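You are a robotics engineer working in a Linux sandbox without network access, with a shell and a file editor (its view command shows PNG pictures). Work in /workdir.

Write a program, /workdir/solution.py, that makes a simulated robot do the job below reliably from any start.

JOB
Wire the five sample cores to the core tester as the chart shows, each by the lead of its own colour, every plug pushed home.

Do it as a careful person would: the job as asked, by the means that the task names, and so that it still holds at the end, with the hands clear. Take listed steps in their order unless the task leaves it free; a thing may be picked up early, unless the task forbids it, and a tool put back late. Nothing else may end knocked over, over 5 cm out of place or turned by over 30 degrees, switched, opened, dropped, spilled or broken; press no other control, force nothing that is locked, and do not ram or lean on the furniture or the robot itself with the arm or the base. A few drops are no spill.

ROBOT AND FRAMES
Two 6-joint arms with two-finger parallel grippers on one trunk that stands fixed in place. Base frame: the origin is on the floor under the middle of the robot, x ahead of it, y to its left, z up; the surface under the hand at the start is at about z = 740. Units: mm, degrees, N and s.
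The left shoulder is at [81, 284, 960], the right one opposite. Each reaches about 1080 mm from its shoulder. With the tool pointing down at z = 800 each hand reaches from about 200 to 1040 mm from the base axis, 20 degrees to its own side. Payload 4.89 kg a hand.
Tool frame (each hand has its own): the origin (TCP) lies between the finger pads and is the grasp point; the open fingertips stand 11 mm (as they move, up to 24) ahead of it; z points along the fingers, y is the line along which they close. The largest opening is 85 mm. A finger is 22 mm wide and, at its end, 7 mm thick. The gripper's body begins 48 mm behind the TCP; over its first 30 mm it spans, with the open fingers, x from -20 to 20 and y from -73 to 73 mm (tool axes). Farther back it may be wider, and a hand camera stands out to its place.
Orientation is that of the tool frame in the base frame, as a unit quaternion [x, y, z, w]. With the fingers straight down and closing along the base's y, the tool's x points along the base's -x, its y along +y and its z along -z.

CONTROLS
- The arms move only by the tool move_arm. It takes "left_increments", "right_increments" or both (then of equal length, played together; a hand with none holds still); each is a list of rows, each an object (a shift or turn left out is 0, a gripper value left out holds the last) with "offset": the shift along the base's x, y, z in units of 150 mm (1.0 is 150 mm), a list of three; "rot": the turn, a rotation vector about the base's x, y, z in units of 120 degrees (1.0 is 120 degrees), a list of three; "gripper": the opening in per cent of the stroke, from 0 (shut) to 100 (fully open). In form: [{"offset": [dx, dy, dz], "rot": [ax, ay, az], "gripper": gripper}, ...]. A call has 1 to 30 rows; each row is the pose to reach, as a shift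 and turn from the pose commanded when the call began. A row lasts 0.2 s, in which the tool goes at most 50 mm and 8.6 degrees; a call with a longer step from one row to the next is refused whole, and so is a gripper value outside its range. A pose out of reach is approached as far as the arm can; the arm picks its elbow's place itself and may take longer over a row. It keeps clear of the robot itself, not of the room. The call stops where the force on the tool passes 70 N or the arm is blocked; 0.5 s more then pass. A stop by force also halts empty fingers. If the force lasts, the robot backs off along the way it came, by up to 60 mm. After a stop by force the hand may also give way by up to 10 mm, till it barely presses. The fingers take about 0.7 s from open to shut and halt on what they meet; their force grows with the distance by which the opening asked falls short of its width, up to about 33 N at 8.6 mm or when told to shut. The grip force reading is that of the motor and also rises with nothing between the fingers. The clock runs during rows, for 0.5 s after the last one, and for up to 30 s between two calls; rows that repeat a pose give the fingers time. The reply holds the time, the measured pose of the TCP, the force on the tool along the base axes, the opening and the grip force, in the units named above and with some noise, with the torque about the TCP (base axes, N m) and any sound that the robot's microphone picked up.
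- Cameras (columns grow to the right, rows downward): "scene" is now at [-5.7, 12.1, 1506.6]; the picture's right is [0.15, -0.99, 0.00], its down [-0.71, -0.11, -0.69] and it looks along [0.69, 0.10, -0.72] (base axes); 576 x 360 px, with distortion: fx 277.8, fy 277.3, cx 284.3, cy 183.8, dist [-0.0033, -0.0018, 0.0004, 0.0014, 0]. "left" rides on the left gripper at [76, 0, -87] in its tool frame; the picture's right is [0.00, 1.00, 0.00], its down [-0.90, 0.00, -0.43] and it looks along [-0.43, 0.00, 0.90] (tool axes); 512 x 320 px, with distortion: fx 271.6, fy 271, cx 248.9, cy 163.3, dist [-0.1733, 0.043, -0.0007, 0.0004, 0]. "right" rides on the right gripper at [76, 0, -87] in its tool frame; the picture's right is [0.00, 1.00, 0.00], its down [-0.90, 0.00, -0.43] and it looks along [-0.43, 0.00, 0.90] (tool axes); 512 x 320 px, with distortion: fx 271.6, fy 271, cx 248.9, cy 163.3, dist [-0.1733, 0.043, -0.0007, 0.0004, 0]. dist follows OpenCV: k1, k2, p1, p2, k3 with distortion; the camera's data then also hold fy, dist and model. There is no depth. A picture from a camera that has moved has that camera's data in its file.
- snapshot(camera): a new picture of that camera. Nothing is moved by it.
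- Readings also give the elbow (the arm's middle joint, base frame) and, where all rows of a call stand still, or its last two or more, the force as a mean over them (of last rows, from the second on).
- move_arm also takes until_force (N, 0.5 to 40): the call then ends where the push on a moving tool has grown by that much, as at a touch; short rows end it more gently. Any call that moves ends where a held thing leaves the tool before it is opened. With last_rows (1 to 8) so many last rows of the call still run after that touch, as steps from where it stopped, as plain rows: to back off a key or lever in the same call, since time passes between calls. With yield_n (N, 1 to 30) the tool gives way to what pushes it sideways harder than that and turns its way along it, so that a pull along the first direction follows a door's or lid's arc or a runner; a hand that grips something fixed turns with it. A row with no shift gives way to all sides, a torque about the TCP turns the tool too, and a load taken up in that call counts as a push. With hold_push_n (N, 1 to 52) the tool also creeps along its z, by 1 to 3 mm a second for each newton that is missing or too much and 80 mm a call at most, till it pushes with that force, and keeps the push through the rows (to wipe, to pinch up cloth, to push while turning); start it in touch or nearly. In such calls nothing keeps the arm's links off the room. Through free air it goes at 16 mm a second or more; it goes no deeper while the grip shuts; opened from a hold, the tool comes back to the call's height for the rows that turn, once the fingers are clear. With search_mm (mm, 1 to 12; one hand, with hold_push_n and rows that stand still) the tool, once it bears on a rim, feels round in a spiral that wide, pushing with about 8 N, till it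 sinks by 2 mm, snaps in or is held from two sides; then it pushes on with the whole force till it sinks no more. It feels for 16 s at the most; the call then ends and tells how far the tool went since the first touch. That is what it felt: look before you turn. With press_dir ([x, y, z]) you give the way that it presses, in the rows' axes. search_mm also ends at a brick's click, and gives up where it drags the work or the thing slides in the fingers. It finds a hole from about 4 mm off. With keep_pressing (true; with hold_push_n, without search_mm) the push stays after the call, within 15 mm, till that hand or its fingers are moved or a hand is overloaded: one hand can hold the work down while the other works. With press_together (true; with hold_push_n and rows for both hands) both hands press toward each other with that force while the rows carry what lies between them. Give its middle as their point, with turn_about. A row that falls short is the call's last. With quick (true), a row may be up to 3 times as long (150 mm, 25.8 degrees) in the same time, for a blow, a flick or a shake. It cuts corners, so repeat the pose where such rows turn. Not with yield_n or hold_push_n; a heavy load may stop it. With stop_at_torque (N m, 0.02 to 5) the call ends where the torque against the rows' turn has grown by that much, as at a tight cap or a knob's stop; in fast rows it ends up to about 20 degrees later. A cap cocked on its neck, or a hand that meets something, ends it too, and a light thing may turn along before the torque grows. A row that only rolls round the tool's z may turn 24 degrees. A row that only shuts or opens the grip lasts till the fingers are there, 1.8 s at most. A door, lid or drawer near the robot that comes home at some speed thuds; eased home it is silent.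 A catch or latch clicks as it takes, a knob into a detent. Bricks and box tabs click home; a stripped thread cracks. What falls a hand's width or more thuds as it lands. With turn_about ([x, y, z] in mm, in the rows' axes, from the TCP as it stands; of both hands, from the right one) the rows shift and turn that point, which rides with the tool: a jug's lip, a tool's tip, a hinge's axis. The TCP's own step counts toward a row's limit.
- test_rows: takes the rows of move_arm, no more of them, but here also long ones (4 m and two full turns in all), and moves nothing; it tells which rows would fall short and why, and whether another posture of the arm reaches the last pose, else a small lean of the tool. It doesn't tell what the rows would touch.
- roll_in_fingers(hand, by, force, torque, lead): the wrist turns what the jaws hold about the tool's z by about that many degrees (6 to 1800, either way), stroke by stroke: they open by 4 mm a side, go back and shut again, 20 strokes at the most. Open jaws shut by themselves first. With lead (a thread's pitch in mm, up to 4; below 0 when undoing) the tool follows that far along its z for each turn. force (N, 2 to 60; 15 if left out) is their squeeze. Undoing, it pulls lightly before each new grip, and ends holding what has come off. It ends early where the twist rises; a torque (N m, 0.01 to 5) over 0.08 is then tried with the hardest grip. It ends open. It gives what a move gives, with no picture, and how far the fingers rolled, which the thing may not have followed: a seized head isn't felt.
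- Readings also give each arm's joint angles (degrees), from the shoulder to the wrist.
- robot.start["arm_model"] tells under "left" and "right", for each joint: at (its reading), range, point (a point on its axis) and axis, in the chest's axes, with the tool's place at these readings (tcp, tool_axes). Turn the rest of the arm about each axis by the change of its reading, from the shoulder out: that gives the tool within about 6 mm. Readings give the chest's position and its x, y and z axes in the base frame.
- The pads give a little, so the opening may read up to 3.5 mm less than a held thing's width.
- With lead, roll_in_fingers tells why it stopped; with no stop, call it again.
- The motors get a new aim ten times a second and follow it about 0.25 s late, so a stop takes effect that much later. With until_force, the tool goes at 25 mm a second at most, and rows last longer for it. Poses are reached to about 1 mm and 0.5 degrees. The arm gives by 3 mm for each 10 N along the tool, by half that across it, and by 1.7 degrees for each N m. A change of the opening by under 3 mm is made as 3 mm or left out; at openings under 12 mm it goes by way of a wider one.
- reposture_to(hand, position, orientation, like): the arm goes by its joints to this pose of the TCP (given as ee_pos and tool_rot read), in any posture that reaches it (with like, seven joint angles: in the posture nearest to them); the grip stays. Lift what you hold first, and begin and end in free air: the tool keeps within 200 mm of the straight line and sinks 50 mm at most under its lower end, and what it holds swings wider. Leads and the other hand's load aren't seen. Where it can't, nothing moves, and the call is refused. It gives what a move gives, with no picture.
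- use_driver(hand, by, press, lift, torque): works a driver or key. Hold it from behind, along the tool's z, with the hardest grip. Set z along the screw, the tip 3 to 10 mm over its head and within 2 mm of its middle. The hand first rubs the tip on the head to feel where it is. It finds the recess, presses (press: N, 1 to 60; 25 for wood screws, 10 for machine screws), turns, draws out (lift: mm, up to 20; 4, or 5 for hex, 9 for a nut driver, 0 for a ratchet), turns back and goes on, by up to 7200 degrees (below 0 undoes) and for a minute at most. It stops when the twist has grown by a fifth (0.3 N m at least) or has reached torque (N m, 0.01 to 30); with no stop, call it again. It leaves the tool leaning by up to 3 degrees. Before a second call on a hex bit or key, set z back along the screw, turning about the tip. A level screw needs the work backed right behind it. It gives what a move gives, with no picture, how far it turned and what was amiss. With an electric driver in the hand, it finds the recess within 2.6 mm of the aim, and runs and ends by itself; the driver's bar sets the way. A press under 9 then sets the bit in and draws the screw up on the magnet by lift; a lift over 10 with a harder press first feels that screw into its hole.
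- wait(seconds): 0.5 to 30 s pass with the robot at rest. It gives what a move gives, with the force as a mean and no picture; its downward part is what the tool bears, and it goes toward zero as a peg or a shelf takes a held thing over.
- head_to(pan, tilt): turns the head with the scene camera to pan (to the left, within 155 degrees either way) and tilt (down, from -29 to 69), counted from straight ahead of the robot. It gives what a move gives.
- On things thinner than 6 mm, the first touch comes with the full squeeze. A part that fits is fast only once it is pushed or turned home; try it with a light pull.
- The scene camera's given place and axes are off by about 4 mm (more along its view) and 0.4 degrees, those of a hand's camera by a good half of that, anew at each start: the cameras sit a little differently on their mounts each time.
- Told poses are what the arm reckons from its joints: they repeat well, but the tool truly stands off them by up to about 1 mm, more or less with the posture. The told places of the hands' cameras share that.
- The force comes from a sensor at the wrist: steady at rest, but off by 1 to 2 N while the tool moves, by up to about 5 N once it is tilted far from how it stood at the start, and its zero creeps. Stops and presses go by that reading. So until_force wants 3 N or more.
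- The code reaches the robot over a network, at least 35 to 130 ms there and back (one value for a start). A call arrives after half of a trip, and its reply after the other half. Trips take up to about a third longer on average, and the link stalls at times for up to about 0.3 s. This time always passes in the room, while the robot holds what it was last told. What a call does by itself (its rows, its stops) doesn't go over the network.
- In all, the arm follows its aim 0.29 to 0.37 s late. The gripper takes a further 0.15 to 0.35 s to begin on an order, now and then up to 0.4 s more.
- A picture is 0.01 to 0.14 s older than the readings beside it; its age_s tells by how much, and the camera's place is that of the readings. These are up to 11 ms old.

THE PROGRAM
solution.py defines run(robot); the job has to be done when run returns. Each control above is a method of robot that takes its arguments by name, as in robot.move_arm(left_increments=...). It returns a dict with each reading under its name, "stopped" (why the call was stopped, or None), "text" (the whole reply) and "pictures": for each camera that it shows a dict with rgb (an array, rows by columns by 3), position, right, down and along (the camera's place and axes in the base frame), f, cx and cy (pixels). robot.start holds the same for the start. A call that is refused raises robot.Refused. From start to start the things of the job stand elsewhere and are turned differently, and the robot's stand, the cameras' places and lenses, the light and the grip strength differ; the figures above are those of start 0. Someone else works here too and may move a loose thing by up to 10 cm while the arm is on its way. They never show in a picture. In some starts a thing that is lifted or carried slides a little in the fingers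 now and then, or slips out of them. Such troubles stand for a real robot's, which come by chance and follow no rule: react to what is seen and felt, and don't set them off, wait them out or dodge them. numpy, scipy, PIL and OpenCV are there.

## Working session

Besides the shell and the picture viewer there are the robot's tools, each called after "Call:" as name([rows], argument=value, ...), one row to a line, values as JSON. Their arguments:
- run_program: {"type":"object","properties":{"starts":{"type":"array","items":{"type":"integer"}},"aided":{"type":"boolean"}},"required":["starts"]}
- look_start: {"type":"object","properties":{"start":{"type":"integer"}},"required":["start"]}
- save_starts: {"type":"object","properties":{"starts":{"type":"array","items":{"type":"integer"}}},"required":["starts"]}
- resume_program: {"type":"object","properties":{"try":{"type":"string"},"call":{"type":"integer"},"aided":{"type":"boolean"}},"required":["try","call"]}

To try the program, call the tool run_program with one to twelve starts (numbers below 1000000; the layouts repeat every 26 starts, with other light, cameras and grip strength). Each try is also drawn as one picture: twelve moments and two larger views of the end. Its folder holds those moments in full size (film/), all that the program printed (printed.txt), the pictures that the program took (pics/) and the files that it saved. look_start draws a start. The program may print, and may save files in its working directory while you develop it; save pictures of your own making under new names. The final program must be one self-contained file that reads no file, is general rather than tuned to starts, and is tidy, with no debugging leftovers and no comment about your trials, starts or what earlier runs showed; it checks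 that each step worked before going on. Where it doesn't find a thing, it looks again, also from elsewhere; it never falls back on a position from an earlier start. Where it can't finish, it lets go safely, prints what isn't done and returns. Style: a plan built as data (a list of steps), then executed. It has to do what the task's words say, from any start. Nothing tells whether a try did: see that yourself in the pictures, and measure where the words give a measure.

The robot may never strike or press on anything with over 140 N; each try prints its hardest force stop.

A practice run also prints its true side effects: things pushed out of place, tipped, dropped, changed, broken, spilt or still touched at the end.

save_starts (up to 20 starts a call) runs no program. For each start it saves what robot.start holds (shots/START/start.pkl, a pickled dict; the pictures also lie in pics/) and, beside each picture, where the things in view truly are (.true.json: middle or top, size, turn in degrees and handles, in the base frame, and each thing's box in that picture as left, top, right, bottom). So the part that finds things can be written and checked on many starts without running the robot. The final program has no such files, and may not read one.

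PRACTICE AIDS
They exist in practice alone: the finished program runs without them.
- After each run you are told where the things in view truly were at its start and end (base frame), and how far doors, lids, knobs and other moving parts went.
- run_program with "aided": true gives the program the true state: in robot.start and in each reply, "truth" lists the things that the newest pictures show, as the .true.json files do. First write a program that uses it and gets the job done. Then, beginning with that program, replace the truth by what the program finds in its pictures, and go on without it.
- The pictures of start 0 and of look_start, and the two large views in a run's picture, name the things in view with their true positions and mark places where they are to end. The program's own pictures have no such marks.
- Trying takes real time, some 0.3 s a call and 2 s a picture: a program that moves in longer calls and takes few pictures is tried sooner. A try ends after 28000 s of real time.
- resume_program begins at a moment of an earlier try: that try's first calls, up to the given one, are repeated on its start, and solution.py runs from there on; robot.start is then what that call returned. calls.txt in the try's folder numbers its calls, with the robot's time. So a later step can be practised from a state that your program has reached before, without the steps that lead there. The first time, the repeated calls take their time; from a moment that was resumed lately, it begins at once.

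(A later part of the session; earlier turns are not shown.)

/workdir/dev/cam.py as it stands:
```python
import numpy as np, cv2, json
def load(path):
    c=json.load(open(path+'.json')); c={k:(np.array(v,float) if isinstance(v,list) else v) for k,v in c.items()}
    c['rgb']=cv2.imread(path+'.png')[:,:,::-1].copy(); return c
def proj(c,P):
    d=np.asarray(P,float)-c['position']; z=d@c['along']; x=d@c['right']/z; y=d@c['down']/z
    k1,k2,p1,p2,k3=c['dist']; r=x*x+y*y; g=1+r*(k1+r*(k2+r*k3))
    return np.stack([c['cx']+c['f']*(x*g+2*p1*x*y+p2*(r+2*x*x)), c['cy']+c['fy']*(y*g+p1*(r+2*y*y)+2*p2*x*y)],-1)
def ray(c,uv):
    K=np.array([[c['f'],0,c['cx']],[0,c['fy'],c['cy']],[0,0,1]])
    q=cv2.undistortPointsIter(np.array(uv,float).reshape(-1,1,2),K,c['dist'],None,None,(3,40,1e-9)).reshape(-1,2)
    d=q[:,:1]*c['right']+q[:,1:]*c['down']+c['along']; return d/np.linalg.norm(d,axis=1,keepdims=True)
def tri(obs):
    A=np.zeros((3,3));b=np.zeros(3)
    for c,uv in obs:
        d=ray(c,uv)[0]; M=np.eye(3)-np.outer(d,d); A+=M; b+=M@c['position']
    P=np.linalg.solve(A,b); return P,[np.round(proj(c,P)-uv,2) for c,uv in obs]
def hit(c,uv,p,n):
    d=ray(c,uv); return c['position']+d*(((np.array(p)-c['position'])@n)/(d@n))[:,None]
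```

Call:
run_program(starts=[0,1,2,3,4,5,6,7,8,9,10,11], aided=true)

```text
start 0: the program ran to its end; ended at 9 s after 15 calls; force stops 0; side effects: none; picture: runs/006_start0/film.png
truly, at the start (base frame, mm): grey test lead middle [625.0, -19.0, 742.0]; test plug middle [622.0, 239.0, 746.0], turned 123.0 degrees; test plug middle [629.0, -276.0, 746.0], turned 4.0 degrees; green test lead middle [690.0, 134.0, 743.0]; test plug middle [687.0, 392.0, 746.0], turned 1.0 degrees; test plug middle [692.0, -124.0, 746.0], turned 180.0 degrees; brown test lead middle [788.0, 139.0, 743.0]; test plug middle [857.0, 385.0, 746.0], turned -12.0 degrees; test plug middle [725.0, -108.0, 746.0], turned 176.0 degrees; blue test lead middle [755.0, 110.0, 743.0]; test plug middle [741.0, 367.0, 746.0], turned -177.0 degrees; test plug middle [785.0, -144.0, 746.0], turned 7.0 degrees; black test lead middle [789.0, -12.0, 744.0]; test plug middle [778.0, 225.0, 747.0], turned 11.0 degrees; test plug middle [736.0, -257.0, 746.0], turned 176.0 degrees
truly, at the end (base frame, mm): grey test lead middle [625.0, -19.0, 742.0]; test plug middle [622.0, 239.0, 746.0], turned 123.0 degrees; test plug middle [629.0, -276.0, 746.0], turned 4.0 degrees; green test lead middle [690.0, 134.0, 743.0]; test plug middle [687.0, 392.0, 746.0], turned 1.0 degrees; test plug middle [692.0, -124.0, 746.0], turned 180.0 degrees; brown test lead middle [788.0, 139.0, 743.0]; test plug middle [857.0, 385.0, 746.0], turned -12.0 degrees; test plug middle [725.0, -108.0, 746.0], turned 176.0 degrees; blue test lead middle [755.0, 110.0, 743.0]; test plug middle [741.0, 367.0, 746.0], turned -177.0 degrees; test plug middle [785.0, -144.0, 746.0], turned 7.0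 degrees; black test lead middle [789.0, -12.0, 744.0]; test plug middle [778.0, 225.0, 747.0], turned 11.0 degrees; test plug middle [736.0, -257.0, 746.0], turned 176.0 degrees; test chart middle [1117.0, 112.0, 873.0], turned -93.0 degrees

start 1: the program ran to its end; ended at 11 s after 15 calls; force stops 0; side effects: none; picture: runs/006_start1/film.png
truly, at the start (base frame, mm): grey test lead middle [630.0, 18.0, 742.0]; test plug middle [641.0, 275.0, 746.0], turned 120.0 degrees; test plug middle [619.0, -240.0, 746.0], turned 0.0 degrees; green test lead middle [788.0, 223.0, 743.0]; test plug middle [747.0, 478.0, 746.0], turned 9.0 degrees; test plug middle [817.0, -33.0, 746.0], turned -179.0 degrees; brown test lead middle [696.0, -14.0, 743.0]; test plug middle [732.0, 242.0, 746.0], turned -8.0 degrees; test plug middle [658.0, -269.0, 746.0], turned 171.0 degrees; blue test lead middle [812.0, 186.0, 743.0]; test plug middle [844.0, 440.0, 746.0], turned -7.0 degrees; test plug middle [780.0, -68.0, 746.0], turned 177.0 degrees; black test lead middle [846.0, -29.0, 743.0]; test plug middle [840.0, 229.0, 746.0], turned 1.0 degrees; test plug middle [847.0, -287.0, 746.0], turned -180.0 degrees
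truly, at the end (base frame, mm): grey test lead middle [630.0, 18.0, 742.0]; test plug middle [641.0, 275.0, 746.0], turned 120.0 degrees; test plug middle [619.0, -240.0, 746.0], turned 0.0 degrees; green test lead middle [788.0, 223.0, 743.0]; test plug middle [747.0, 478.0, 746.0], turned 9.0 degrees; test plug middle [817.0, -33.0, 746.0], turned -179.0 degrees; brown test lead middle [696.0, -14.0, 743.0]; test plug middle [732.0, 242.0, 746.0], turned -8.0 degrees; test plug middle [658.0, -269.0, 746.0], turned 171.0 degrees; blue test lead middle [812.0, 186.0, 743.0]; test plug middle [844.0, 440.0, 746.0], turned -7.0 degrees; test plug middle [780.0, -68.0, 746.0], turned 177.0 degrees; black test lead middle [846.0, -29.0, 743.0]; test plug middle [840.0, 229.0, 746.0], turned 1.0 degrees; test plug middle [847.0, -287.0, 746.0], turned -180.0 degrees; test chart middle [1124.0, -3.0, 873.0], turned -91.0 degrees

start 2: the program ran to its end; ended at 10 s after 15 calls; force stops 0; side effects: none; picture: runs/006_start2/film.png
truly, at the start (base frame, mm): grey test lead middle [631.0, 107.0, 742.0]; test plug middle [652.0, 364.0, 746.0], turned 118.0 degrees; test plug middle [609.0, -150.0, 746.0], turned -2.0 degrees; green test lead middle [672.0, 148.0, 743.0]; test plug middle [697.0, 404.0, 746.0], turned -5.0 degrees; test plug middle [645.0, -109.0, 746.0], turned 174.0 degrees; brown test lead middle [694.0, 76.0, 743.0]; test plug middle [725.0, 332.0, 746.0], turned -7.0 degrees; test plug middle [660.0, -180.0, 746.0], turned 172.0 degrees; blue test lead middle [852.0, 139.0, 742.0]; test plug middle [860.0, 396.0, 746.0], turned 121.0 degrees; test plug middle [844.0, -119.0, 746.0], turned 1.0 degrees; black test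 lead middle [767.0, 102.0, 743.0]; test plug middle [820.0, 355.0, 746.0], turned -12.0 degrees; test plug middle [712.0, -150.0, 746.0], turned 167.0 degrees
truly, at the end (base frame, mm): grey test lead middle [631.0, 107.0, 742.0]; test plug middle [652.0, 364.0, 746.0], turned 118.0 degrees; test plug middle [609.0, -150.0, 746.0], turned -2.0 degrees; green test lead middle [672.0, 148.0, 743.0]; test plug middle [697.0, 404.0, 746.0], turned -5.0 degrees; test plug middle [645.0, -109.0, 746.0], turned 174.0 degrees; brown test lead middle [694.0, 76.0, 743.0]; test plug middle [725.0, 332.0, 746.0], turned -7.0 degrees; test plug middle [660.0, -180.0, 746.0], turned 172.0 degrees; blue test lead middle [852.0, 139.0, 742.0]; test plug middle [860.0, 396.0, 746.0], turned 121.0 degrees; test plug middle [844.0, -119.0, 746.0], turned 1.0 degrees; black test lead middle [767.0, 102.0, 743.0]; test plug middle [820.0, 355.0, 746.0], turned -12.0 degrees; test plug middle [712.0, -150.0, 746.0], turned 167.0 degrees; test chart middle [1161.0, 176.0, 873.0], turned -97.0 degrees

start 3: the program ran to its end; ended at 13 s after 15 calls; force stops 0; side effects: none; picture: runs/006_start3/film.png
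truly, at the start (base frame, mm): grey test lead middle [795.0, 5.0, 742.0]; test plug middle [862.0, 253.0, 746.0], turned 158.0 degrees; test plug middle [731.0, -244.0, 746.0], turned -13.0 degrees; green test lead middle [630.0, 110.0, 743.0]; test plug middle [610.0, 367.0, 746.0], turned 5.0 degrees; test plug middle [647.0, -147.0, 746.0], turned -177.0 degrees; brown test lead middle [740.0, 205.0, 743.0]; test plug middle [747.0, 463.0, 746.0], turned -1.0 degrees; test plug middle [731.0, -53.0, 746.0], turned 178.0 degrees; blue test lead middle [756.0, 115.0, 743.0]; test plug middle [768.0, 373.0, 746.0], turned -2.0 degrees; test plug middle [743.0, -142.0, 746.0], turned 177.0 degrees; black test lead middle [786.0, 50.0, 743.0]; test plug middle [802.0, 307.0, 746.0], turned -4.0 degrees; test plug middle [778.0, -206.0, 746.0], turned 170.0 degrees
truly, at the end (base frame, mm): grey test lead middle [795.0, 5.0, 742.0]; test plug middle [862.0, 253.0, 746.0], turned 158.0 degrees; test plug middle [731.0, -244.0, 746.0], turned -13.0 degrees; green test lead middle [630.0, 110.0, 743.0]; test plug middle [610.0, 367.0, 746.0], turned 5.0 degrees; test plug middle [647.0, -147.0, 746.0], turned -177.0 degrees; brown test lead middle [740.0, 205.0, 743.0]; test plug middle [747.0, 463.0, 746.0], turned -1.0 degrees; test plug middle [731.0, -53.0, 746.0], turned 178.0 degrees; blue test lead middle [756.0, 115.0, 743.0]; test plug middle [768.0, 373.0, 746.0], turned -2.0 degrees; test plug middle [743.0, -142.0, 746.0], turned 177.0 degrees; black test lead middle [786.0, 50.0, 743.0]; test plug middle [802.0, 307.0, 746.0], turned -4.0 degrees; test plug middle [778.0, -206.0, 746.0], turned 170.0 degrees; test chart middle [1152.0, 37.0, 873.0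], turned -81.0 degrees

start 4: the program ran to its end; ended at 11 s after 15 calls; force stops 0; side effects: none; picture: runs/006_start4/film.png
truly, at the start (base frame, mm): grey test lead middle [632.0, 26.0, 742.0]; test plug middle [617.0, 283.0, 746.0], turned 14.0 degrees; test plug middle [648.0, -232.0, 746.0], turned 11.0 degrees; green test lead middle [662.0, 148.0, 743.0]; test plug middle [695.0, 403.0, 746.0], turned -7.0 degrees; test plug middle [627.0, -108.0, 747.0], turned 177.0 degrees; brown test lead middle [745.0, 25.0, 743.0]; test plug middle [748.0, 282.0, 746.0], turned 180.0 degrees; test plug middle [749.0, -233.0, 746.0], turned -1.0 degrees; blue test lead middle [799.0, 190.0, 742.0]; test plug middle [763.0, 445.0, 746.0], turned 20.0 degrees; test plug middle [834.0, -66.0, 746.0], turned 20.0 degrees; black test lead middle [753.0, -22.0, 744.0]; test plug middle [828.0, 225.0, 747.0], turned 163.0 degrees; test plug middle [696.0, -273.0, 746.0], turned -13.0 degrees
truly, at the end (base frame, mm): grey test lead middle [632.0, 26.0, 742.0]; test plug middle [617.0, 283.0, 746.0], turned 14.0 degrees; test plug middle [648.0, -232.0, 746.0], turned 11.0 degrees; green test lead middle [662.0, 148.0, 743.0]; test plug middle [695.0, 403.0, 746.0], turned -7.0 degrees; test plug middle [627.0, -108.0, 747.0], turned 177.0 degrees; brown test lead middle [745.0, 25.0, 743.0]; test plug middle [748.0, 282.0, 746.0], turned 180.0 degrees; test plug middle [749.0, -233.0, 746.0], turned -1.0 degrees; blue test lead middle [799.0, 190.0, 742.0]; test plug middle [763.0, 445.0, 746.0], turned 20.0 degrees; test plug middle [834.0, -66.0, 746.0], turned 20.0 degrees; black test lead middle [753.0, -22.0, 744.0]; test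 plug middle [828.0, 225.0, 747.0], turned 163.0 degrees; test plug middle [696.0, -273.0, 746.0], turned -13.0 degrees; test chart middle [1136.0, 84.0, 873.0], turned -99.0 degrees

start 5: the program ran to its end; ended at 11 s after 15 calls; force stops 0; side effects: none; picture: runs/006_start5/film.png
truly, at the start (base frame, mm): grey test lead middle [755.0, -115.0, 743.0]; test plug middle [744.0, 142.0, 746.0], turned 7.0 degrees; test plug middle [754.0, -372.0, 746.0], turned 179.0 degrees; green test lead middle [800.0, 116.0, 743.0]; test plug middle [801.0, 371.0, 746.0], turned 173.0 degrees; test plug middle [855.0, -133.0, 746.0], turned 16.0 degrees; brown test lead middle [689.0, -18.0, 743.0]; test plug middle [636.0, 234.0, 746.0], turned 13.0 degrees; test plug middle [745.0, -269.0, 746.0], turned -173.0 degrees; blue test lead middle [744.0, -36.0, 742.0]; test plug middle [775.0, 217.0, 746.0], turned 164.0 degrees; test plug middle [690.0, -287.0, 746.0], turned 3.0 degrees; black test lead middle [823.0, -11.0, 743.0]; test plug middle [836.0, 245.0, 746.0], turned 178.0 degrees; test plug middle [819.0, -268.0, 746.0], turned 2.0 degrees
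truly, at the end (base frame, mm): grey test lead middle [755.0, -115.0, 743.0]; test plug middle [744.0, 142.0, 746.0], turned 7.0 degrees; test plug middle [754.0, -372.0, 746.0], turned 179.0 degrees; green test lead middle [800.0, 116.0, 743.0]; test plug middle [801.0, 371.0, 746.0], turned 173.0 degrees; test plug middle [855.0, -133.0, 746.0], turned 16.0 degrees; brown test lead middle [689.0, -18.0, 743.0]; test plug middle [636.0, 234.0, 746.0], turned 13.0 degrees; test plug middle [745.0, -269.0, 746.0], turned -173.0 degrees; blue test lead middle [744.0, -36.0, 742.0]; test plug middle [775.0, 217.0, 746.0], turned 164.0 degrees; test plug middle [690.0, -287.0, 746.0], turned 3.0 degrees; black test lead middle [823.0, -11.0, 743.0]; test plug middle [836.0, 245.0, 746.0], turned 178.0 degrees; test plug middle [819.0, -268.0, 746.0], turned 2.0 degrees; test chart middle [1127.0, 19.0, 873.0], turned -93.0 degrees

start 6: the program ran to its end; ended at 11 s after 15 calls; force stops 0; side effects: none; picture: runs/006_start6/film.png
truly, at the start (base frame, mm): grey test lead middle [672.0, -72.0, 742.0]; test plug middle [682.0, 186.0, 746.0], turned 120.0 degrees; test plug middle [662.0, -330.0, 746.0], turned 1.0 degrees; green test lead middle [636.0, 47.0, 743.0]; test plug middle [643.0, 305.0, 746.0], turned -1.0 degrees; test plug middle [626.0, -211.0, 746.0], turned 178.0 degrees; brown test lead middle [844.0, -77.0, 743.0]; test plug middle [833.0, 180.0, 746.0], turned 3.0 degrees; test plug middle [852.0, -335.0, 746.0], turned -179.0 degrees; blue test lead middle [737.0, 79.0, 743.0]; test plug middle [768.0, 328.0, 746.0], turned 155.0 degrees; test plug middle [780.0, -173.0, 746.0], turned 11.0 degrees; black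 test lead middle [750.0, -14.0, 743.0]; test plug middle [798.0, 233.0, 746.0], turned 179.0 degrees; test plug middle [722.0, -258.0, 746.0], turned 15.0 degrees
truly, at the end (base frame, mm): grey test lead middle [672.0, -72.0, 742.0]; test plug middle [682.0, 186.0, 746.0], turned 120.0 degrees; test plug middle [662.0, -330.0, 746.0], turned 1.0 degrees; green test lead middle [636.0, 47.0, 743.0]; test plug middle [643.0, 305.0, 746.0], turned -1.0 degrees; test plug middle [626.0, -211.0, 746.0], turned 178.0 degrees; brown test lead middle [844.0, -77.0, 743.0]; test plug middle [833.0, 180.0, 746.0], turned 3.0 degrees; test plug middle [852.0, -335.0, 746.0], turned -179.0 degrees; blue test lead middle [737.0, 79.0, 743.0]; test plug middle [768.0, 328.0, 746.0], turned 155.0 degrees; test plug middle [780.0, -173.0, 746.0], turned 11.0 degrees; black test lead middle [750.0, -14.0, 743.0]; test plug middle [798.0, 233.0, 746.0], turned 179.0 degrees; test plug middle [722.0, -258.0, 746.0], turned 15.0 degrees; test chart middle [1128.0, -31.0, 873.0], turned -82.0 degrees

start 7: the program ran to its end; ended at 8 s after 15 calls; force stops 0; side effects: none; picture: runs/006_start7/film.png
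truly, at the start (base frame, mm): grey test lead middle [631.0, 16.0, 742.0]; test plug middle [620.0, 274.0, 746.0], turned 125.0 degrees; test plug middle [642.0, -241.0, 746.0], turned 5.0 degrees; green test lead middle [675.0, 106.0, 743.0]; test plug middle [643.0, 362.0, 746.0], turned 7.0 degrees; test plug middle [714.0, -149.0, 747.0], turned -155.0 degrees; brown test lead middle [804.0, -79.0, 743.0]; test plug middle [719.0, 164.0, 747.0], turned 12.0 degrees; test plug middle [867.0, -329.0, 746.0], turned -168.0 degrees; blue test lead middle [729.0, 26.0, 742.0]; test plug middle [774.0, 280.0, 746.0], turned 154.0 degrees; test plug middle [683.0, -228.0, 746.0], turned -4.0 degrees; black test lead middle [805.0, 65.0, 743.0]; test plug middle [857.0, 317.0, 746.0], turned -9.0 degrees; test plug middle [768.0, -186.0, 746.0], turned -175.0 degrees
truly, at the end (base frame, mm): grey test lead middle [631.0, 16.0, 742.0]; test plug middle [620.0, 274.0, 746.0], turned 125.0 degrees; test plug middle [642.0, -241.0, 746.0], turned 5.0 degrees; green test lead middle [675.0, 106.0, 743.0]; test plug middle [643.0, 362.0, 746.0], turned 7.0 degrees; test plug middle [714.0, -149.0, 747.0], turned -155.0 degrees; brown test lead middle [804.0, -79.0, 743.0]; test plug middle [719.0, 164.0, 747.0], turned 12.0 degrees; test plug middle [867.0, -329.0, 746.0], turned -168.0 degrees; blue test lead middle [729.0, 26.0, 742.0]; test plug middle [774.0, 280.0, 746.0], turned 154.0 degrees; test plug middle [683.0, -228.0, 746.0], turned -4.0 degrees; black test lead middle [805.0, 65.0, 743.0]; test plug middle [857.0, 317.0, 746.0], turned -9.0 degrees; test plug middle [768.0, -186.0, 746.0], turned -175.0 degrees; test chart middle [1135.0, 94.0, 873.0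], turned -98.0 degrees

start 8: the program ran to its end; ended at 9 s after 15 calls; force stops 0; side effects: none; picture: runs/006_start8/film.png
truly, at the start (base frame, mm): grey test lead middle [636.0, -172.0, 742.0]; test plug middle [651.0, 85.0, 746.0], turned 119.0 degrees; test plug middle [621.0, -430.0, 746.0], turned -1.0 degrees; green test lead middle [706.0, 50.0, 743.0]; test plug middle [699.0, 307.0, 746.0], turned 2.0 degrees; test plug middle [715.0, -208.0, 746.0], turned -179.0 degrees; brown test lead middle [708.0, -105.0, 743.0]; test plug middle [731.0, 151.0, 746.0], turned -4.0 degrees; test plug middle [685.0, -362.0, 746.0], turned 175.0 degrees; blue test lead middle [757.0, -14.0, 742.0]; test plug middle [751.0, 244.0, 746.0], turned 18.0 degrees; test plug middle [764.0, -271.0, 746.0], turned 5.0 degrees; black test lead middle [800.0, -83.0, 743.0]; test plug middle [825.0, 173.0, 746.0], turned -5.0 degrees; test plug middle [772.0, -340.0, 746.0], turned 174.0 degrees
truly, at the end (base frame, mm): grey test lead middle [636.0, -172.0, 742.0]; test plug middle [651.0, 85.0, 746.0], turned 119.0 degrees; test plug middle [621.0, -430.0, 746.0], turned -1.0 degrees; green test lead middle [706.0, 50.0, 743.0]; test plug middle [699.0, 307.0, 746.0], turned 2.0 degrees; test plug middle [715.0, -208.0, 746.0], turned -179.0 degrees; brown test lead middle [708.0, -105.0, 743.0]; test plug middle [731.0, 151.0, 746.0], turned -4.0 degrees; test plug middle [685.0, -362.0, 746.0], turned 175.0 degrees; blue test lead middle [757.0, -14.0, 742.0]; test plug middle [751.0, 244.0, 746.0], turned 18.0 degrees; test plug middle [764.0, -271.0, 746.0], turned 5.0 degrees; black test lead middle [800.0, -83.0, 743.0];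 test plug middle [825.0, 173.0, 746.0], turned -5.0 degrees; test plug middle [772.0, -340.0, 746.0], turned 174.0 degrees; test chart middle [1142.0, -144.0, 873.0], turned -80.0 degrees

start 9: the program ran to its end; ended at 11 s after 15 calls; force stops 0; side effects: none; picture: runs/006_start9/film.png
truly, at the start (base frame, mm): grey test lead middle [648.0, -195.0, 742.0]; test plug middle [633.0, 63.0, 746.0], turned 58.0 degrees; test plug middle [663.0, -452.0, 746.0], turned 6.0 degrees; green test lead middle [661.0, -3.0, 743.0]; test plug middle [629.0, 252.0, 746.0], turned 7.0 degrees; test plug middle [691.0, -260.0, 746.0], turned -174.0 degrees; brown test lead middle [799.0, -158.0, 743.0]; test plug middle [736.0, 92.0, 746.0], turned 13.0 degrees; test plug middle [859.0, -409.0, 746.0], turned -167.0 degrees; blue test lead middle [829.0, 56.0, 743.0]; test plug middle [820.0, 314.0, 746.0], turned -177.0 degrees; test plug middle [839.0, -202.0, 746.0], turned 3.0 degrees; black test lead middle [797.0, -64.0, 744.0]; test plug middle [809.0, 190.0, 746.0], turned 6.0 degrees; test plug middle [765.0, -319.0, 746.0], turned 175.0 degrees
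truly, at the end (base frame, mm): grey test lead middle [648.0, -195.0, 742.0]; test plug middle [633.0, 63.0, 746.0], turned 58.0 degrees; test plug middle [663.0, -452.0, 746.0], turned 6.0 degrees; green test lead middle [661.0, -3.0, 743.0]; test plug middle [629.0, 252.0, 746.0], turned 7.0 degrees; test plug middle [691.0, -260.0, 746.0], turned -174.0 degrees; brown test lead middle [799.0, -158.0, 743.0]; test plug middle [736.0, 92.0, 746.0], turned 13.0 degrees; test plug middle [859.0, -409.0, 746.0], turned -167.0 degrees; blue test lead middle [829.0, 56.0, 743.0]; test plug middle [820.0, 314.0, 746.0], turned -177.0 degrees; test plug middle [839.0, -202.0, 746.0], turned 3.0 degrees; black test lead middle [797.0, -64.0, 744.0]; test plug middle [809.0, 190.0, 746.0], turned 6.0 degrees; test plug middle [765.0, -319.0, 746.0], turned 175.0 degrees; test chart middle [1125.0, -17.0, 873.0], turned -80.0 degrees

start 10: the program ran to its end; ended at 10 s after 15 calls; force stops 0; side effects: none; picture: runs/006_start10/film.png
truly, at the start (base frame, mm): grey test lead middle [655.0, -41.0, 743.0]; test plug middle [598.0, 201.0, 746.0], turned 33.0 degrees; test plug middle [650.0, -297.0, 746.0], turned 176.0 degrees; green test lead middle [653.0, 66.0, 743.0]; test plug middle [695.0, 320.0, 746.0], turned -7.0 degrees; test plug middle [610.0, -189.0, 746.0], turned 170.0 degrees; brown test lead middle [761.0, -27.0, 743.0]; test plug middle [726.0, 228.0, 747.0], turned -156.0 degrees; test plug middle [779.0, -285.0, 746.0], turned 3.0 degrees; blue test lead middle [727.0, 70.0, 742.0]; test plug middle [768.0, 324.0, 746.0], turned 143.0 degrees; test plug middle [701.0, -186.0, 746.0], turned -5.0 degrees; black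 test lead middle [844.0, 85.0, 743.0]; test plug middle [846.0, 343.0, 746.0], turned 0.0 degrees; test plug middle [839.0, -173.0, 746.0], turned 179.0 degrees
truly, at the end (base frame, mm): grey test lead middle [655.0, -41.0, 743.0]; test plug middle [598.0, 201.0, 746.0], turned 33.0 degrees; test plug middle [650.0, -297.0, 746.0], turned 176.0 degrees; green test lead middle [653.0, 66.0, 743.0]; test plug middle [695.0, 320.0, 746.0], turned -7.0 degrees; test plug middle [610.0, -189.0, 746.0], turned 170.0 degrees; brown test lead middle [761.0, -27.0, 743.0]; test plug middle [726.0, 228.0, 747.0], turned -156.0 degrees; test plug middle [779.0, -285.0, 746.0], turned 3.0 degrees; blue test lead middle [727.0, 70.0, 742.0]; test plug middle [768.0, 324.0, 746.0], turned 143.0 degrees; test plug middle [701.0, -186.0, 746.0], turned -5.0 degrees; black test lead middle [844.0, 85.0, 743.0]; test plug middle [846.0, 343.0, 746.0], turned 0.0 degrees; test plug middle [839.0, -173.0, 746.0], turned 179.0 degrees; test chart middle [1114.0, 7.0, 873.0], turned -97.0 degrees

start 11: the program ran to its end; ended at 11 s after 15 calls; force stops 0; side effects: none; picture: runs/006_start11/film.png
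truly, at the start (base frame, mm): grey test lead middle [644.0, 14.0, 742.0]; test plug middle [639.0, 272.0, 746.0], turned 124.0 degrees; test plug middle [650.0, -244.0, 746.0], turned 4.0 degrees; green test lead middle [705.0, 82.0, 743.0]; test plug middle [698.0, 340.0, 746.0], turned 2.0 degrees; test plug middle [709.0, -176.0, 746.0], turned -179.0 degrees; brown test lead middle [743.0, -31.0, 743.0]; test plug middle [743.0, 227.0, 746.0], turned 0.0 degrees; test plug middle [741.0, -289.0, 746.0], turned 179.0 degrees; blue test lead middle [844.0, 176.0, 742.0]; test plug middle [859.0, 434.0, 746.0], turned 52.0 degrees; test plug middle [830.0, -81.0, 746.0], turned 0.0 degrees; black test lead middle [813.0, 52.0, 743.0]; test plug middle [841.0, 308.0, 746.0], turned -6.0 degrees; test plug middle [783.0, -205.0, 746.0], turned 173.0 degrees
truly, at the end (base frame, mm): grey test lead middle [644.0, 14.0, 742.0]; test plug middle [639.0, 272.0, 746.0], turned 124.0 degrees; test plug middle [650.0, -244.0, 746.0], turned 4.0 degrees; green test lead middle [705.0, 82.0, 743.0]; test plug middle [698.0, 340.0, 746.0], turned 2.0 degrees; test plug middle [709.0, -176.0, 746.0], turned -179.0 degrees; brown test lead middle [743.0, -31.0, 743.0]; test plug middle [743.0, 227.0, 746.0], turned 0.0 degrees; test plug middle [741.0, -289.0, 746.0], turned 179.0 degrees; blue test lead middle [844.0, 176.0, 742.0]; test plug middle [859.0, 434.0, 746.0], turned 52.0 degrees; test plug middle [830.0, -81.0, 746.0], turned 0.0 degrees; black test lead middle [813.0, 52.0, 743.0]; test plug middle [841.0, 308.0, 746.0], turned -6.0 degrees; test plug middle [783.0, -205.0, 746.0], turned 173.0 degrees; test chart middle [1106.0, -75.0, 873.0], turned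 -93.0 degrees
```

```bash
cd /workdir && cat > dev/vis.py <<'E'
import numpy as np, cv2
from scipy.optimize import least_squares, linear_sum_assignment
from cam import proj as project, ray
TABLE=740.; SOCKET_Z=784.; PITCH=42.; DISC=11.
UP=np.array([0,0,1.])
def heading(deg):
    a=np.radians(deg); return np.stack([np.cos(a),np.sin(a),0*a],-1)
def sample(img,uv):
    uv=np.asarray(uv,np.float32); flat=uv.reshape(-1,2); n=len(flat); pad=-n%1024
    flat=np.pad(flat,((0,pad),(0,0))).reshape(-1,1024,2)
    out=cv2.remap(img,flat[...,0],flat[...,1],cv2.INTER_LINEAR,borderMode=cv2.BORDER_REPLICATE)
    return out.reshape((-1,)+img.shape[2:])[:n].reshape(uv.shape[:-1]+img.shape[2:])
def logimg(pic): return np.log(pic['rgb'].astype(np.float32)+12)
def inside(pic,uv,m=2):
    h,w=pic['rgb'].shape[:2]; return (uv[...,0]>m)&(uv[...,0]<w-1-m)&(uv[...,1]>m)&(uv[...,1]<h-1-m)
def spot_row(pic,sign):
    xs=np.arange(780,1010,2.); ys=np.arange(-420,520,2.)
    X,Y=np.meshgrid(xs,ys,indexing='ij'); C=np.stack([X,Y,0*X+SOCKET_Z],-1)
    a=np.radians(np.arange(0,360,30)+15); ring=np.stack([0*a,np.cos(a),np.sin(a)],-1)
    red=logimg(pic)[...,0].copy()
    uo=project(pic,C[:,:,None]+ring*14.5)
    d=sign*(sample(red,project(pic,C[:,:,None]+ring*7.))-sample(red,uo))
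    disc=np.clip(np.sort(d,-1)[...,:4].mean(-1),0,0.6 if sign>0 else 0.3)/(0.6 if sign>0 else 0.3)*inside(pic,uo).all(-1)
    disc=disc.astype(np.float32)
    best=(0,)
    for yaw in np.arange(-24,25,2.):
        t=heading(yaw+90)
        s=sum(cv2.warpAffine(disc,np.array([[1,0,k*PITCH*t[1]/2],[0,1,k*PITCH*t[0]/2]]),disc.shape[::-1]) for k in range(-2,3))
        s=cv2.GaussianBlur(s,(0,0),1)
        i=np.unravel_index(s.argmax(),s.shape)
        if s[i]>best[0]: best=(float(s[i]),C[i],yaw)
    return best
def fit_row(pic,sign,mid,yaw):
    a=np.radians(np.arange(0,360,15)); red=pic['rgb'][...,0].astype(np.float32)
    def rim(q,r):
        t=heading(q[3]+90); out=np.cos(a)[:,None]*t+np.sin(a)[:,None]*UP
        return q[:3]+(np.arange(-2,3)*PITCH)[:,None,None,None]*t+out[None,:,None]*r[...,None]
    q=np.r_[mid,yaw]
    for span in (4,2.5,2):
        r=DISC+np.arange(-span,span+.01,.25)
        uv=project(pic,rim(q,r[None,None])); v=sample(red,uv)
        g=np.maximum(-sign*(v[...,4:]-v[...,:-4]),0); g=np.maximum(g-0.5*g.max(-1,keepdims=True),0)+1e-6
        e=(g*r[2:-2]).sum(-1)/g.sum(-1)
        ok=(sign*np.log((v[...,0]+12)/(v[...,-1]+12))>0.08)&inside(pic,uv).all(-1)
        if ok.sum()<40: return None
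        rays=ray(pic,project(pic,rim(q,e[...,None])[:,:,0])[ok]); k=np.nonzero(ok)[0]
        def res(p):
            n=heading(p[3]); P=pic['position']+rays*(((p[:3]-pic['position'])@n)/(rays@n))[:,None]
            return np.linalg.norm(P-p[:3]-((k-2)*PITCH)[:,None]*heading(p[3]+90),axis=1)-p[4:][k]
        f=least_squares(lambda p:np.r_[res(p),0.3*(p[4:]-DISC)],np.r_[q,[DISC]*5],loss='soft_l1',f_scale=.3); q=f.x[:4]
    return q,f.x[4:],int((np.abs(res(f.x))<.5).sum())
E
cat > tmp/t.py <<'E'
import sys,pickle,time,json; sys.path.insert(0,'dev')
from vis import *
np.set_printoptions(precision=1,suppress=True,linewidth=200)
boxes={}
for s in range(26):
    if s<12:
        log=pickle.load(open(f'runs/006_start{s}/log.pkl','rb')); pics={c:r['pictures'][c] for t,c,r in log if t=='box'}
        cand={'left':[pics['left']],'right':[pics['right']]}
    else:
        d=pickle.load(open(f'shots/{s}/start.pkl','rb'))['pictures']; cand={'left':list(d.values()),'right':list(d.values())}
    out=[]
    for h,sign in (('left',-1),('right',1)):
        t=time.time(); b,pic=max(((spot_row(p,sign),p) for p in cand[h]),key=lambda z:z[0][0]); 
        f=fit_row(pic,sign,b[1],b[2]) if s<12 else None
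        q=f[0] if f else np.r_[b[1],b[2]]; boxes[s,h]=q
        out.append(f'{b[0]:.1f} {q} {f[2] if f else ""}')
    T=json.load(open(f'shots/{s}/pics/000_scene.true.json'))['things']; near=[]
    for x in T:
        if x['name']!='test plug': nm=x['name'][:5]; continue
        for h in ('left','right'):
            q=boxes[s,h]; dd=np.array(x['centre'])-q[:3]; u=-dd@heading(q[3]); v=abs(dd@heading(q[3]+90))-112
            if u<72 and v<45: near.append(f'{nm}{h[0]}:{u:.0f},{v:.0f}')
    print(s,*out,'gap %.0f'%(np.linalg.norm(boxes[s,'left'][:2]-boxes[s,'right'][:2])),near)
pickle.dump(boxes,open('tmp/boxes.pkl','wb'))
E
python3 tmp/t.py
```

```text
0 4.6 [872.  194.5 784.6  -0.1] 119 4.5 [873.3 -74.4 787.3  -0.2] 118 gap 269 []
1 4.6 [875.7 244.5 787.3  -0.3] 119 4.2 [878.2 -23.4 780.6   0.2] 119 gap 268 ['greenr:61,-103', 'blackl:36,-96']
2 4.1 [875.8 243.6 782.4  -0.6] 116 4.6 [876.2 -25.3 784.4   0. ] 120 gap 269 ['blue l:17,40', 'blue r:32,-18', 'blackl:57,-1']
3 4.7 [873.6 295.3 783.9  -0.1] 117 4.5 [875.2  22.8 784.3  -0.2] 120 gap 272 ['grey l:12,-70', 'blackl:72,-100']
4 4.5 [875.8 244.3 789.   -0.3] 119 4.6 [873.6 -26.3 785.8  -0.7] 119 gap 271 ['blue r:39,-72', 'blackl:48,-93']
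5 4.6 [876.2 142.5 783.7   0.3] 118 4.6 [ 872.6 -124.8  783.5   -0.2] 120 gap 267 ['greenr:18,-104', 'blackl:40,-9', 'blackr:53,31']
6 4.5 [874.7 195.4 786.2  -0.5] 120 4.5 [875.4 -74.6 782.9   0.1] 116 gap 270 ['brownl:42,-96']
7 4.7 [876.1 193.9 786.1   0.1] 117 4.5 [877.  -74.5 782.3   0.1] 120 gap 268 ['blackl:19,11']
8 4.6 [873.4  90.4 786.4   0.2] 120 4.6 [ 872.1 -175.6  785.6    0.1] 120 gap 266 ['blackl:48,-29']
9 4.5 [874.2  94.1 788.7   0.4] 119 4.5 [ 874.5 -173.8  786.    -0. ] 117 gap 268 ['blue r:35,-84', 'blackl:65,-16']
10 4.8 [875.3 191.9 784.8  -0.2] 119 4.7 [873.8 -74.  784.5   0.5] 119 gap 266 ['blackl:30,39', 'blackr:36,-13']
11 4.5 [878.4 194.5 780.9  -0. ] 120 4.6 [872.2 -73.6 785.7  -0.4] 120 gap 268 ['blue r:42,-104', 'blackl:37,1']
12 4.8 [874. 290. 784.   0.]  4.6 [874.  18. 784.   0.]  gap 272 ['grey r:37,-106', 'blackl:44,-85']
13 4.7 [874. 206. 784.   0.]  4.6 [874. -62. 784.   0.]  gap 268 ['blue r:30,-33']
14 4.7 [872. 198. 784.   0.]  3.9 [870. -72. 784.   0.]  gap 270 ['blackl:36,-49']
15 4.9 [884. 250. 784.   0.]  4.5 [882. -22. 784.   0.]  gap 272 ['brownl:47,-92', 'blackl:70,-8', 'blackr:64,26']
16 4.8 [882. 200. 784.   0.]  4.5 [884. -74. 784.   0.]  gap 274 ['blackl:6,39']
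17 4.7 [882. 250. 784.   0.]  4.5 [874. -22. 784.   0.]  gap 272 ['blue r:53,-61']
18 4.6 [870. 142. 784.   0.]  4.3 [ 868. -128.  784.    0.]  gap 270 ['brownl:27,-111', 'blackl:50,-8', 'blackr:49,29']
19 4.9 [876. 194. 784.   0.]  4.6 [880. -78. 784.   0.]  gap 272 ['greenr:43,-96']
20 4.7 [878. 146. 784.   0.]  4.5 [ 878. -124.  784.    0.]  gap 270 ['blackl:59,-86']
21 4.7 [886. 200. 784.   0.]  4.5 [888. -70. 784.   0.]  gap 270 []
22 4.7 [878. 200. 784.   0.]  4.5 [870. -72. 784.   0.]  gap 272 ['blue r:32,-84']
23 4.7 [870. 196. 784.   0.]  3.9 [880. -78. 784.   0.]  gap 274 ['blue l:25,-27']
24 4.6 [876. 196. 784.   0.]  4.6 [864. -76. 784.   0.]  gap 272 ['blackl:42,-24', 'blackr:38,44']
25 4.8 [880. 198. 784.   0.]  4.6 [876. -74. 784.   0.]  gap 272 ['blue r:32,-95']
```

```bash
cd /workdir
cat > tmp/t.py <<'E'
import sys,pickle,time,json; sys.path.insert(0,'dev')
from vis import *
rows=[]
for s in (1,4,5,9):
    log=pickle.load(open(f'runs/006_start{s}/log.pkl','rb'))
    ims=[]
    for t,c,r in log:
        if c=='left' and t=='near': im=r['pictures'][c]['rgb'][190:310,70:180]; ims.append(im); ims.append(r['pictures'][c]['rgb'][190:310,320:430])
        if c=='left' and t=='shut': ims.append(r['pictures'][c]['rgb'][180:300,180:320])
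    rows.append(cv2.resize(np.hstack(ims)[:,:,::-1],None,fx=3.5,fy=3.5,interpolation=cv2.INTER_CUBIC))
cv2.imwrite('tmp/a.png',np.vstack(rows))
E
python3 tmp/t.py
```

```text
(no output)
```

View /workdir/tmp/a.png

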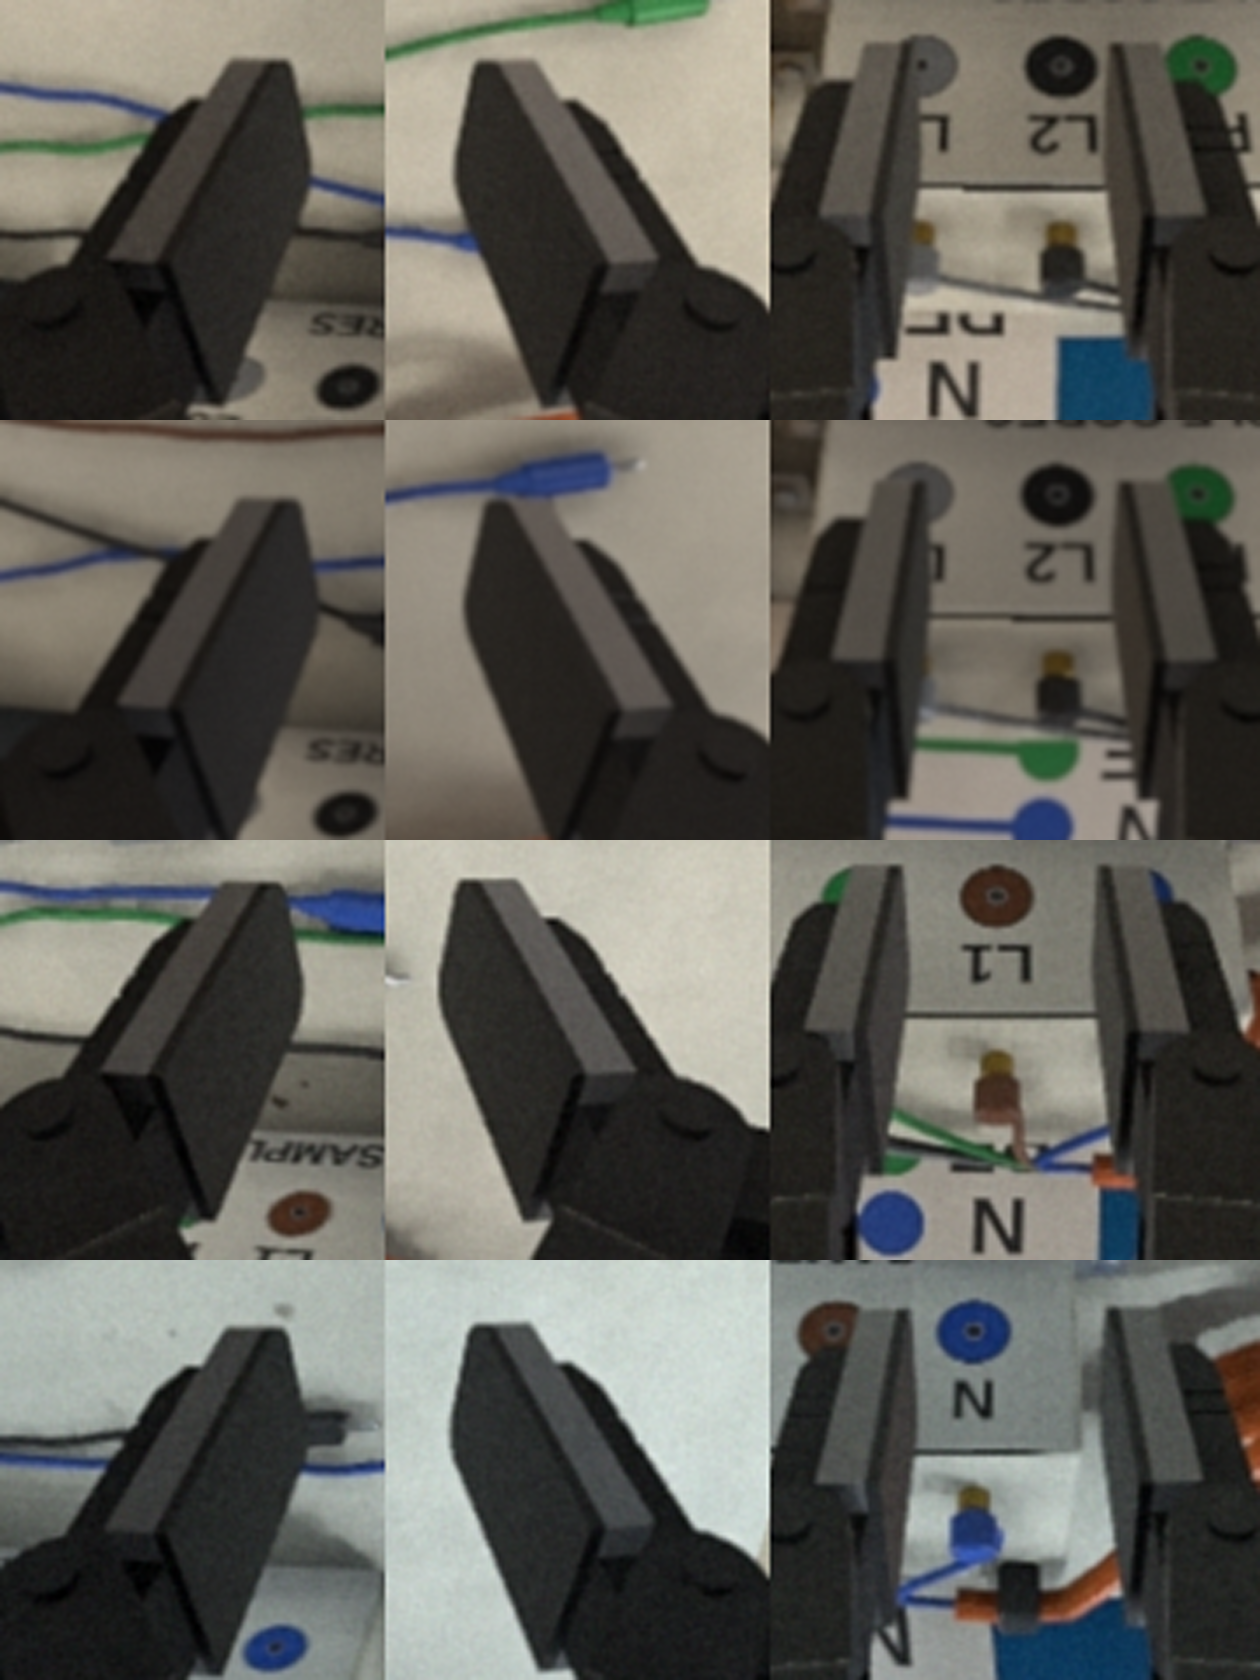

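```bash
cd /workdir && cat > tmp/t.py <<'E'
import sys,pickle,time,json; sys.path.insert(0,'dev')
from vis import *
from scipy.spatial.transform import Rotation as Rot
np.set_printoptions(precision=2,suppress=True,linewidth=200)
F={}
ims=[]
for s in range(12):
    log=pickle.load(open(f'runs/006_start{s}/log.pkl','rb'))
    T=json.load(open(f'shots/{s}/pics/000_scene.true.json'))['things']
    for t,c,r in log:
        pic=r['pictures'][c]
        if t=='box' and s<3:
            R=Rot.from_quat(r[c+'_tool_rot']).as_matrix(); print(s,c,R.T@(pic['position']-r[c+'_ee_pos']),R.T@pic['along']*100,pic['f'],pic['cx'],pic['cy'])
        if t not in('near','far'): continue
        L=pic['rgb'].astype(np.float32)
        for x in T:
            if x['name']!='test plug': nm=x['name'].split()[0]; lead=x; continue
            P=np.array(x['centre'],float); e=min(lead['corners'],key=lambda q:np.linalg.norm(q-P)); a=P-e; a[2]=0; a/=np.linalg.norm(a); n=np.cross(UP,a)
            uv=project(pic,P)
            if not(30<uv[0]<480 and 15<uv[1]<185): continue
            best=None
            body=np.array([P+a*i+n*j for i in range(-12,5,2) for j in(-3,-1.5,0,1.5,3)]); side=np.array([P+a*i+n*j for i in range(-20,20,4) for j in(-28,-22,22,28)])
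            bg=np.median(sample(L,project(pic,side)),0)
            cs=[np.median(sample(L,project(pic,body+n*k)),0) for k in np.arange(-5,5.1,1)]
            sd=[np.abs(np.log(sample(L,project(pic,body*[1,1,1]+n*k))+8)-np.log(bg+8)).mean() for k in np.arange(-5,5.1,1)]
            col=cs[int(np.argmax(sd))]
            d=np.log(col+8)-np.log(bg+8); F.setdefault(nm,[]).append([d.mean(),d[0]-d[1],d[2]-d[1],bg.mean()])
        if (s,t,c) in ((3,'far','left'),(5,'far','left'),(5,'near','right'),(9,'near','left'),(4,'near','left'),(7,'far','left')):
            x0,y0=pic['position'][:2]; X,Y=np.meshgrid(np.arange(x0+210,x0-90,-1.),np.arange(y0+260,y0-260,-1.),indexing='ij')
            ims.append(cv2.resize(sample(pic['rgb'],project(pic,np.stack([X,Y,0*X+746],-1)))[:,:,::-1],None,fx=1.5,fy=1.5))
for k,v in F.items():
    v=np.array(v); print(k,len(v)); print(np.percentile(v,[0,5,50,95,100],axis=0).T)
cv2.imwrite('tmp/a.png',np.vstack([np.hstack([i[:450,:780] for i in ims[k:k+2]]) for k in (0,2,4)]))
E
python3 tmp/t.py
```

```text
Traceback (most recent call last):
  File "/workdir/tmp/t.py", line 13, in <module>
    R=Rot.from_quat(r[c+'_tool_rot']).as_matrix(); print(s,c,R.T@(pic['position']-r[c+'_ee_pos']),R.T@pic['along']*100,pic['f'],pic['cx'],pic['cy'])
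                    ~^^^^^^^^^^^^^^^
KeyError: 'left_tool_rot'
```

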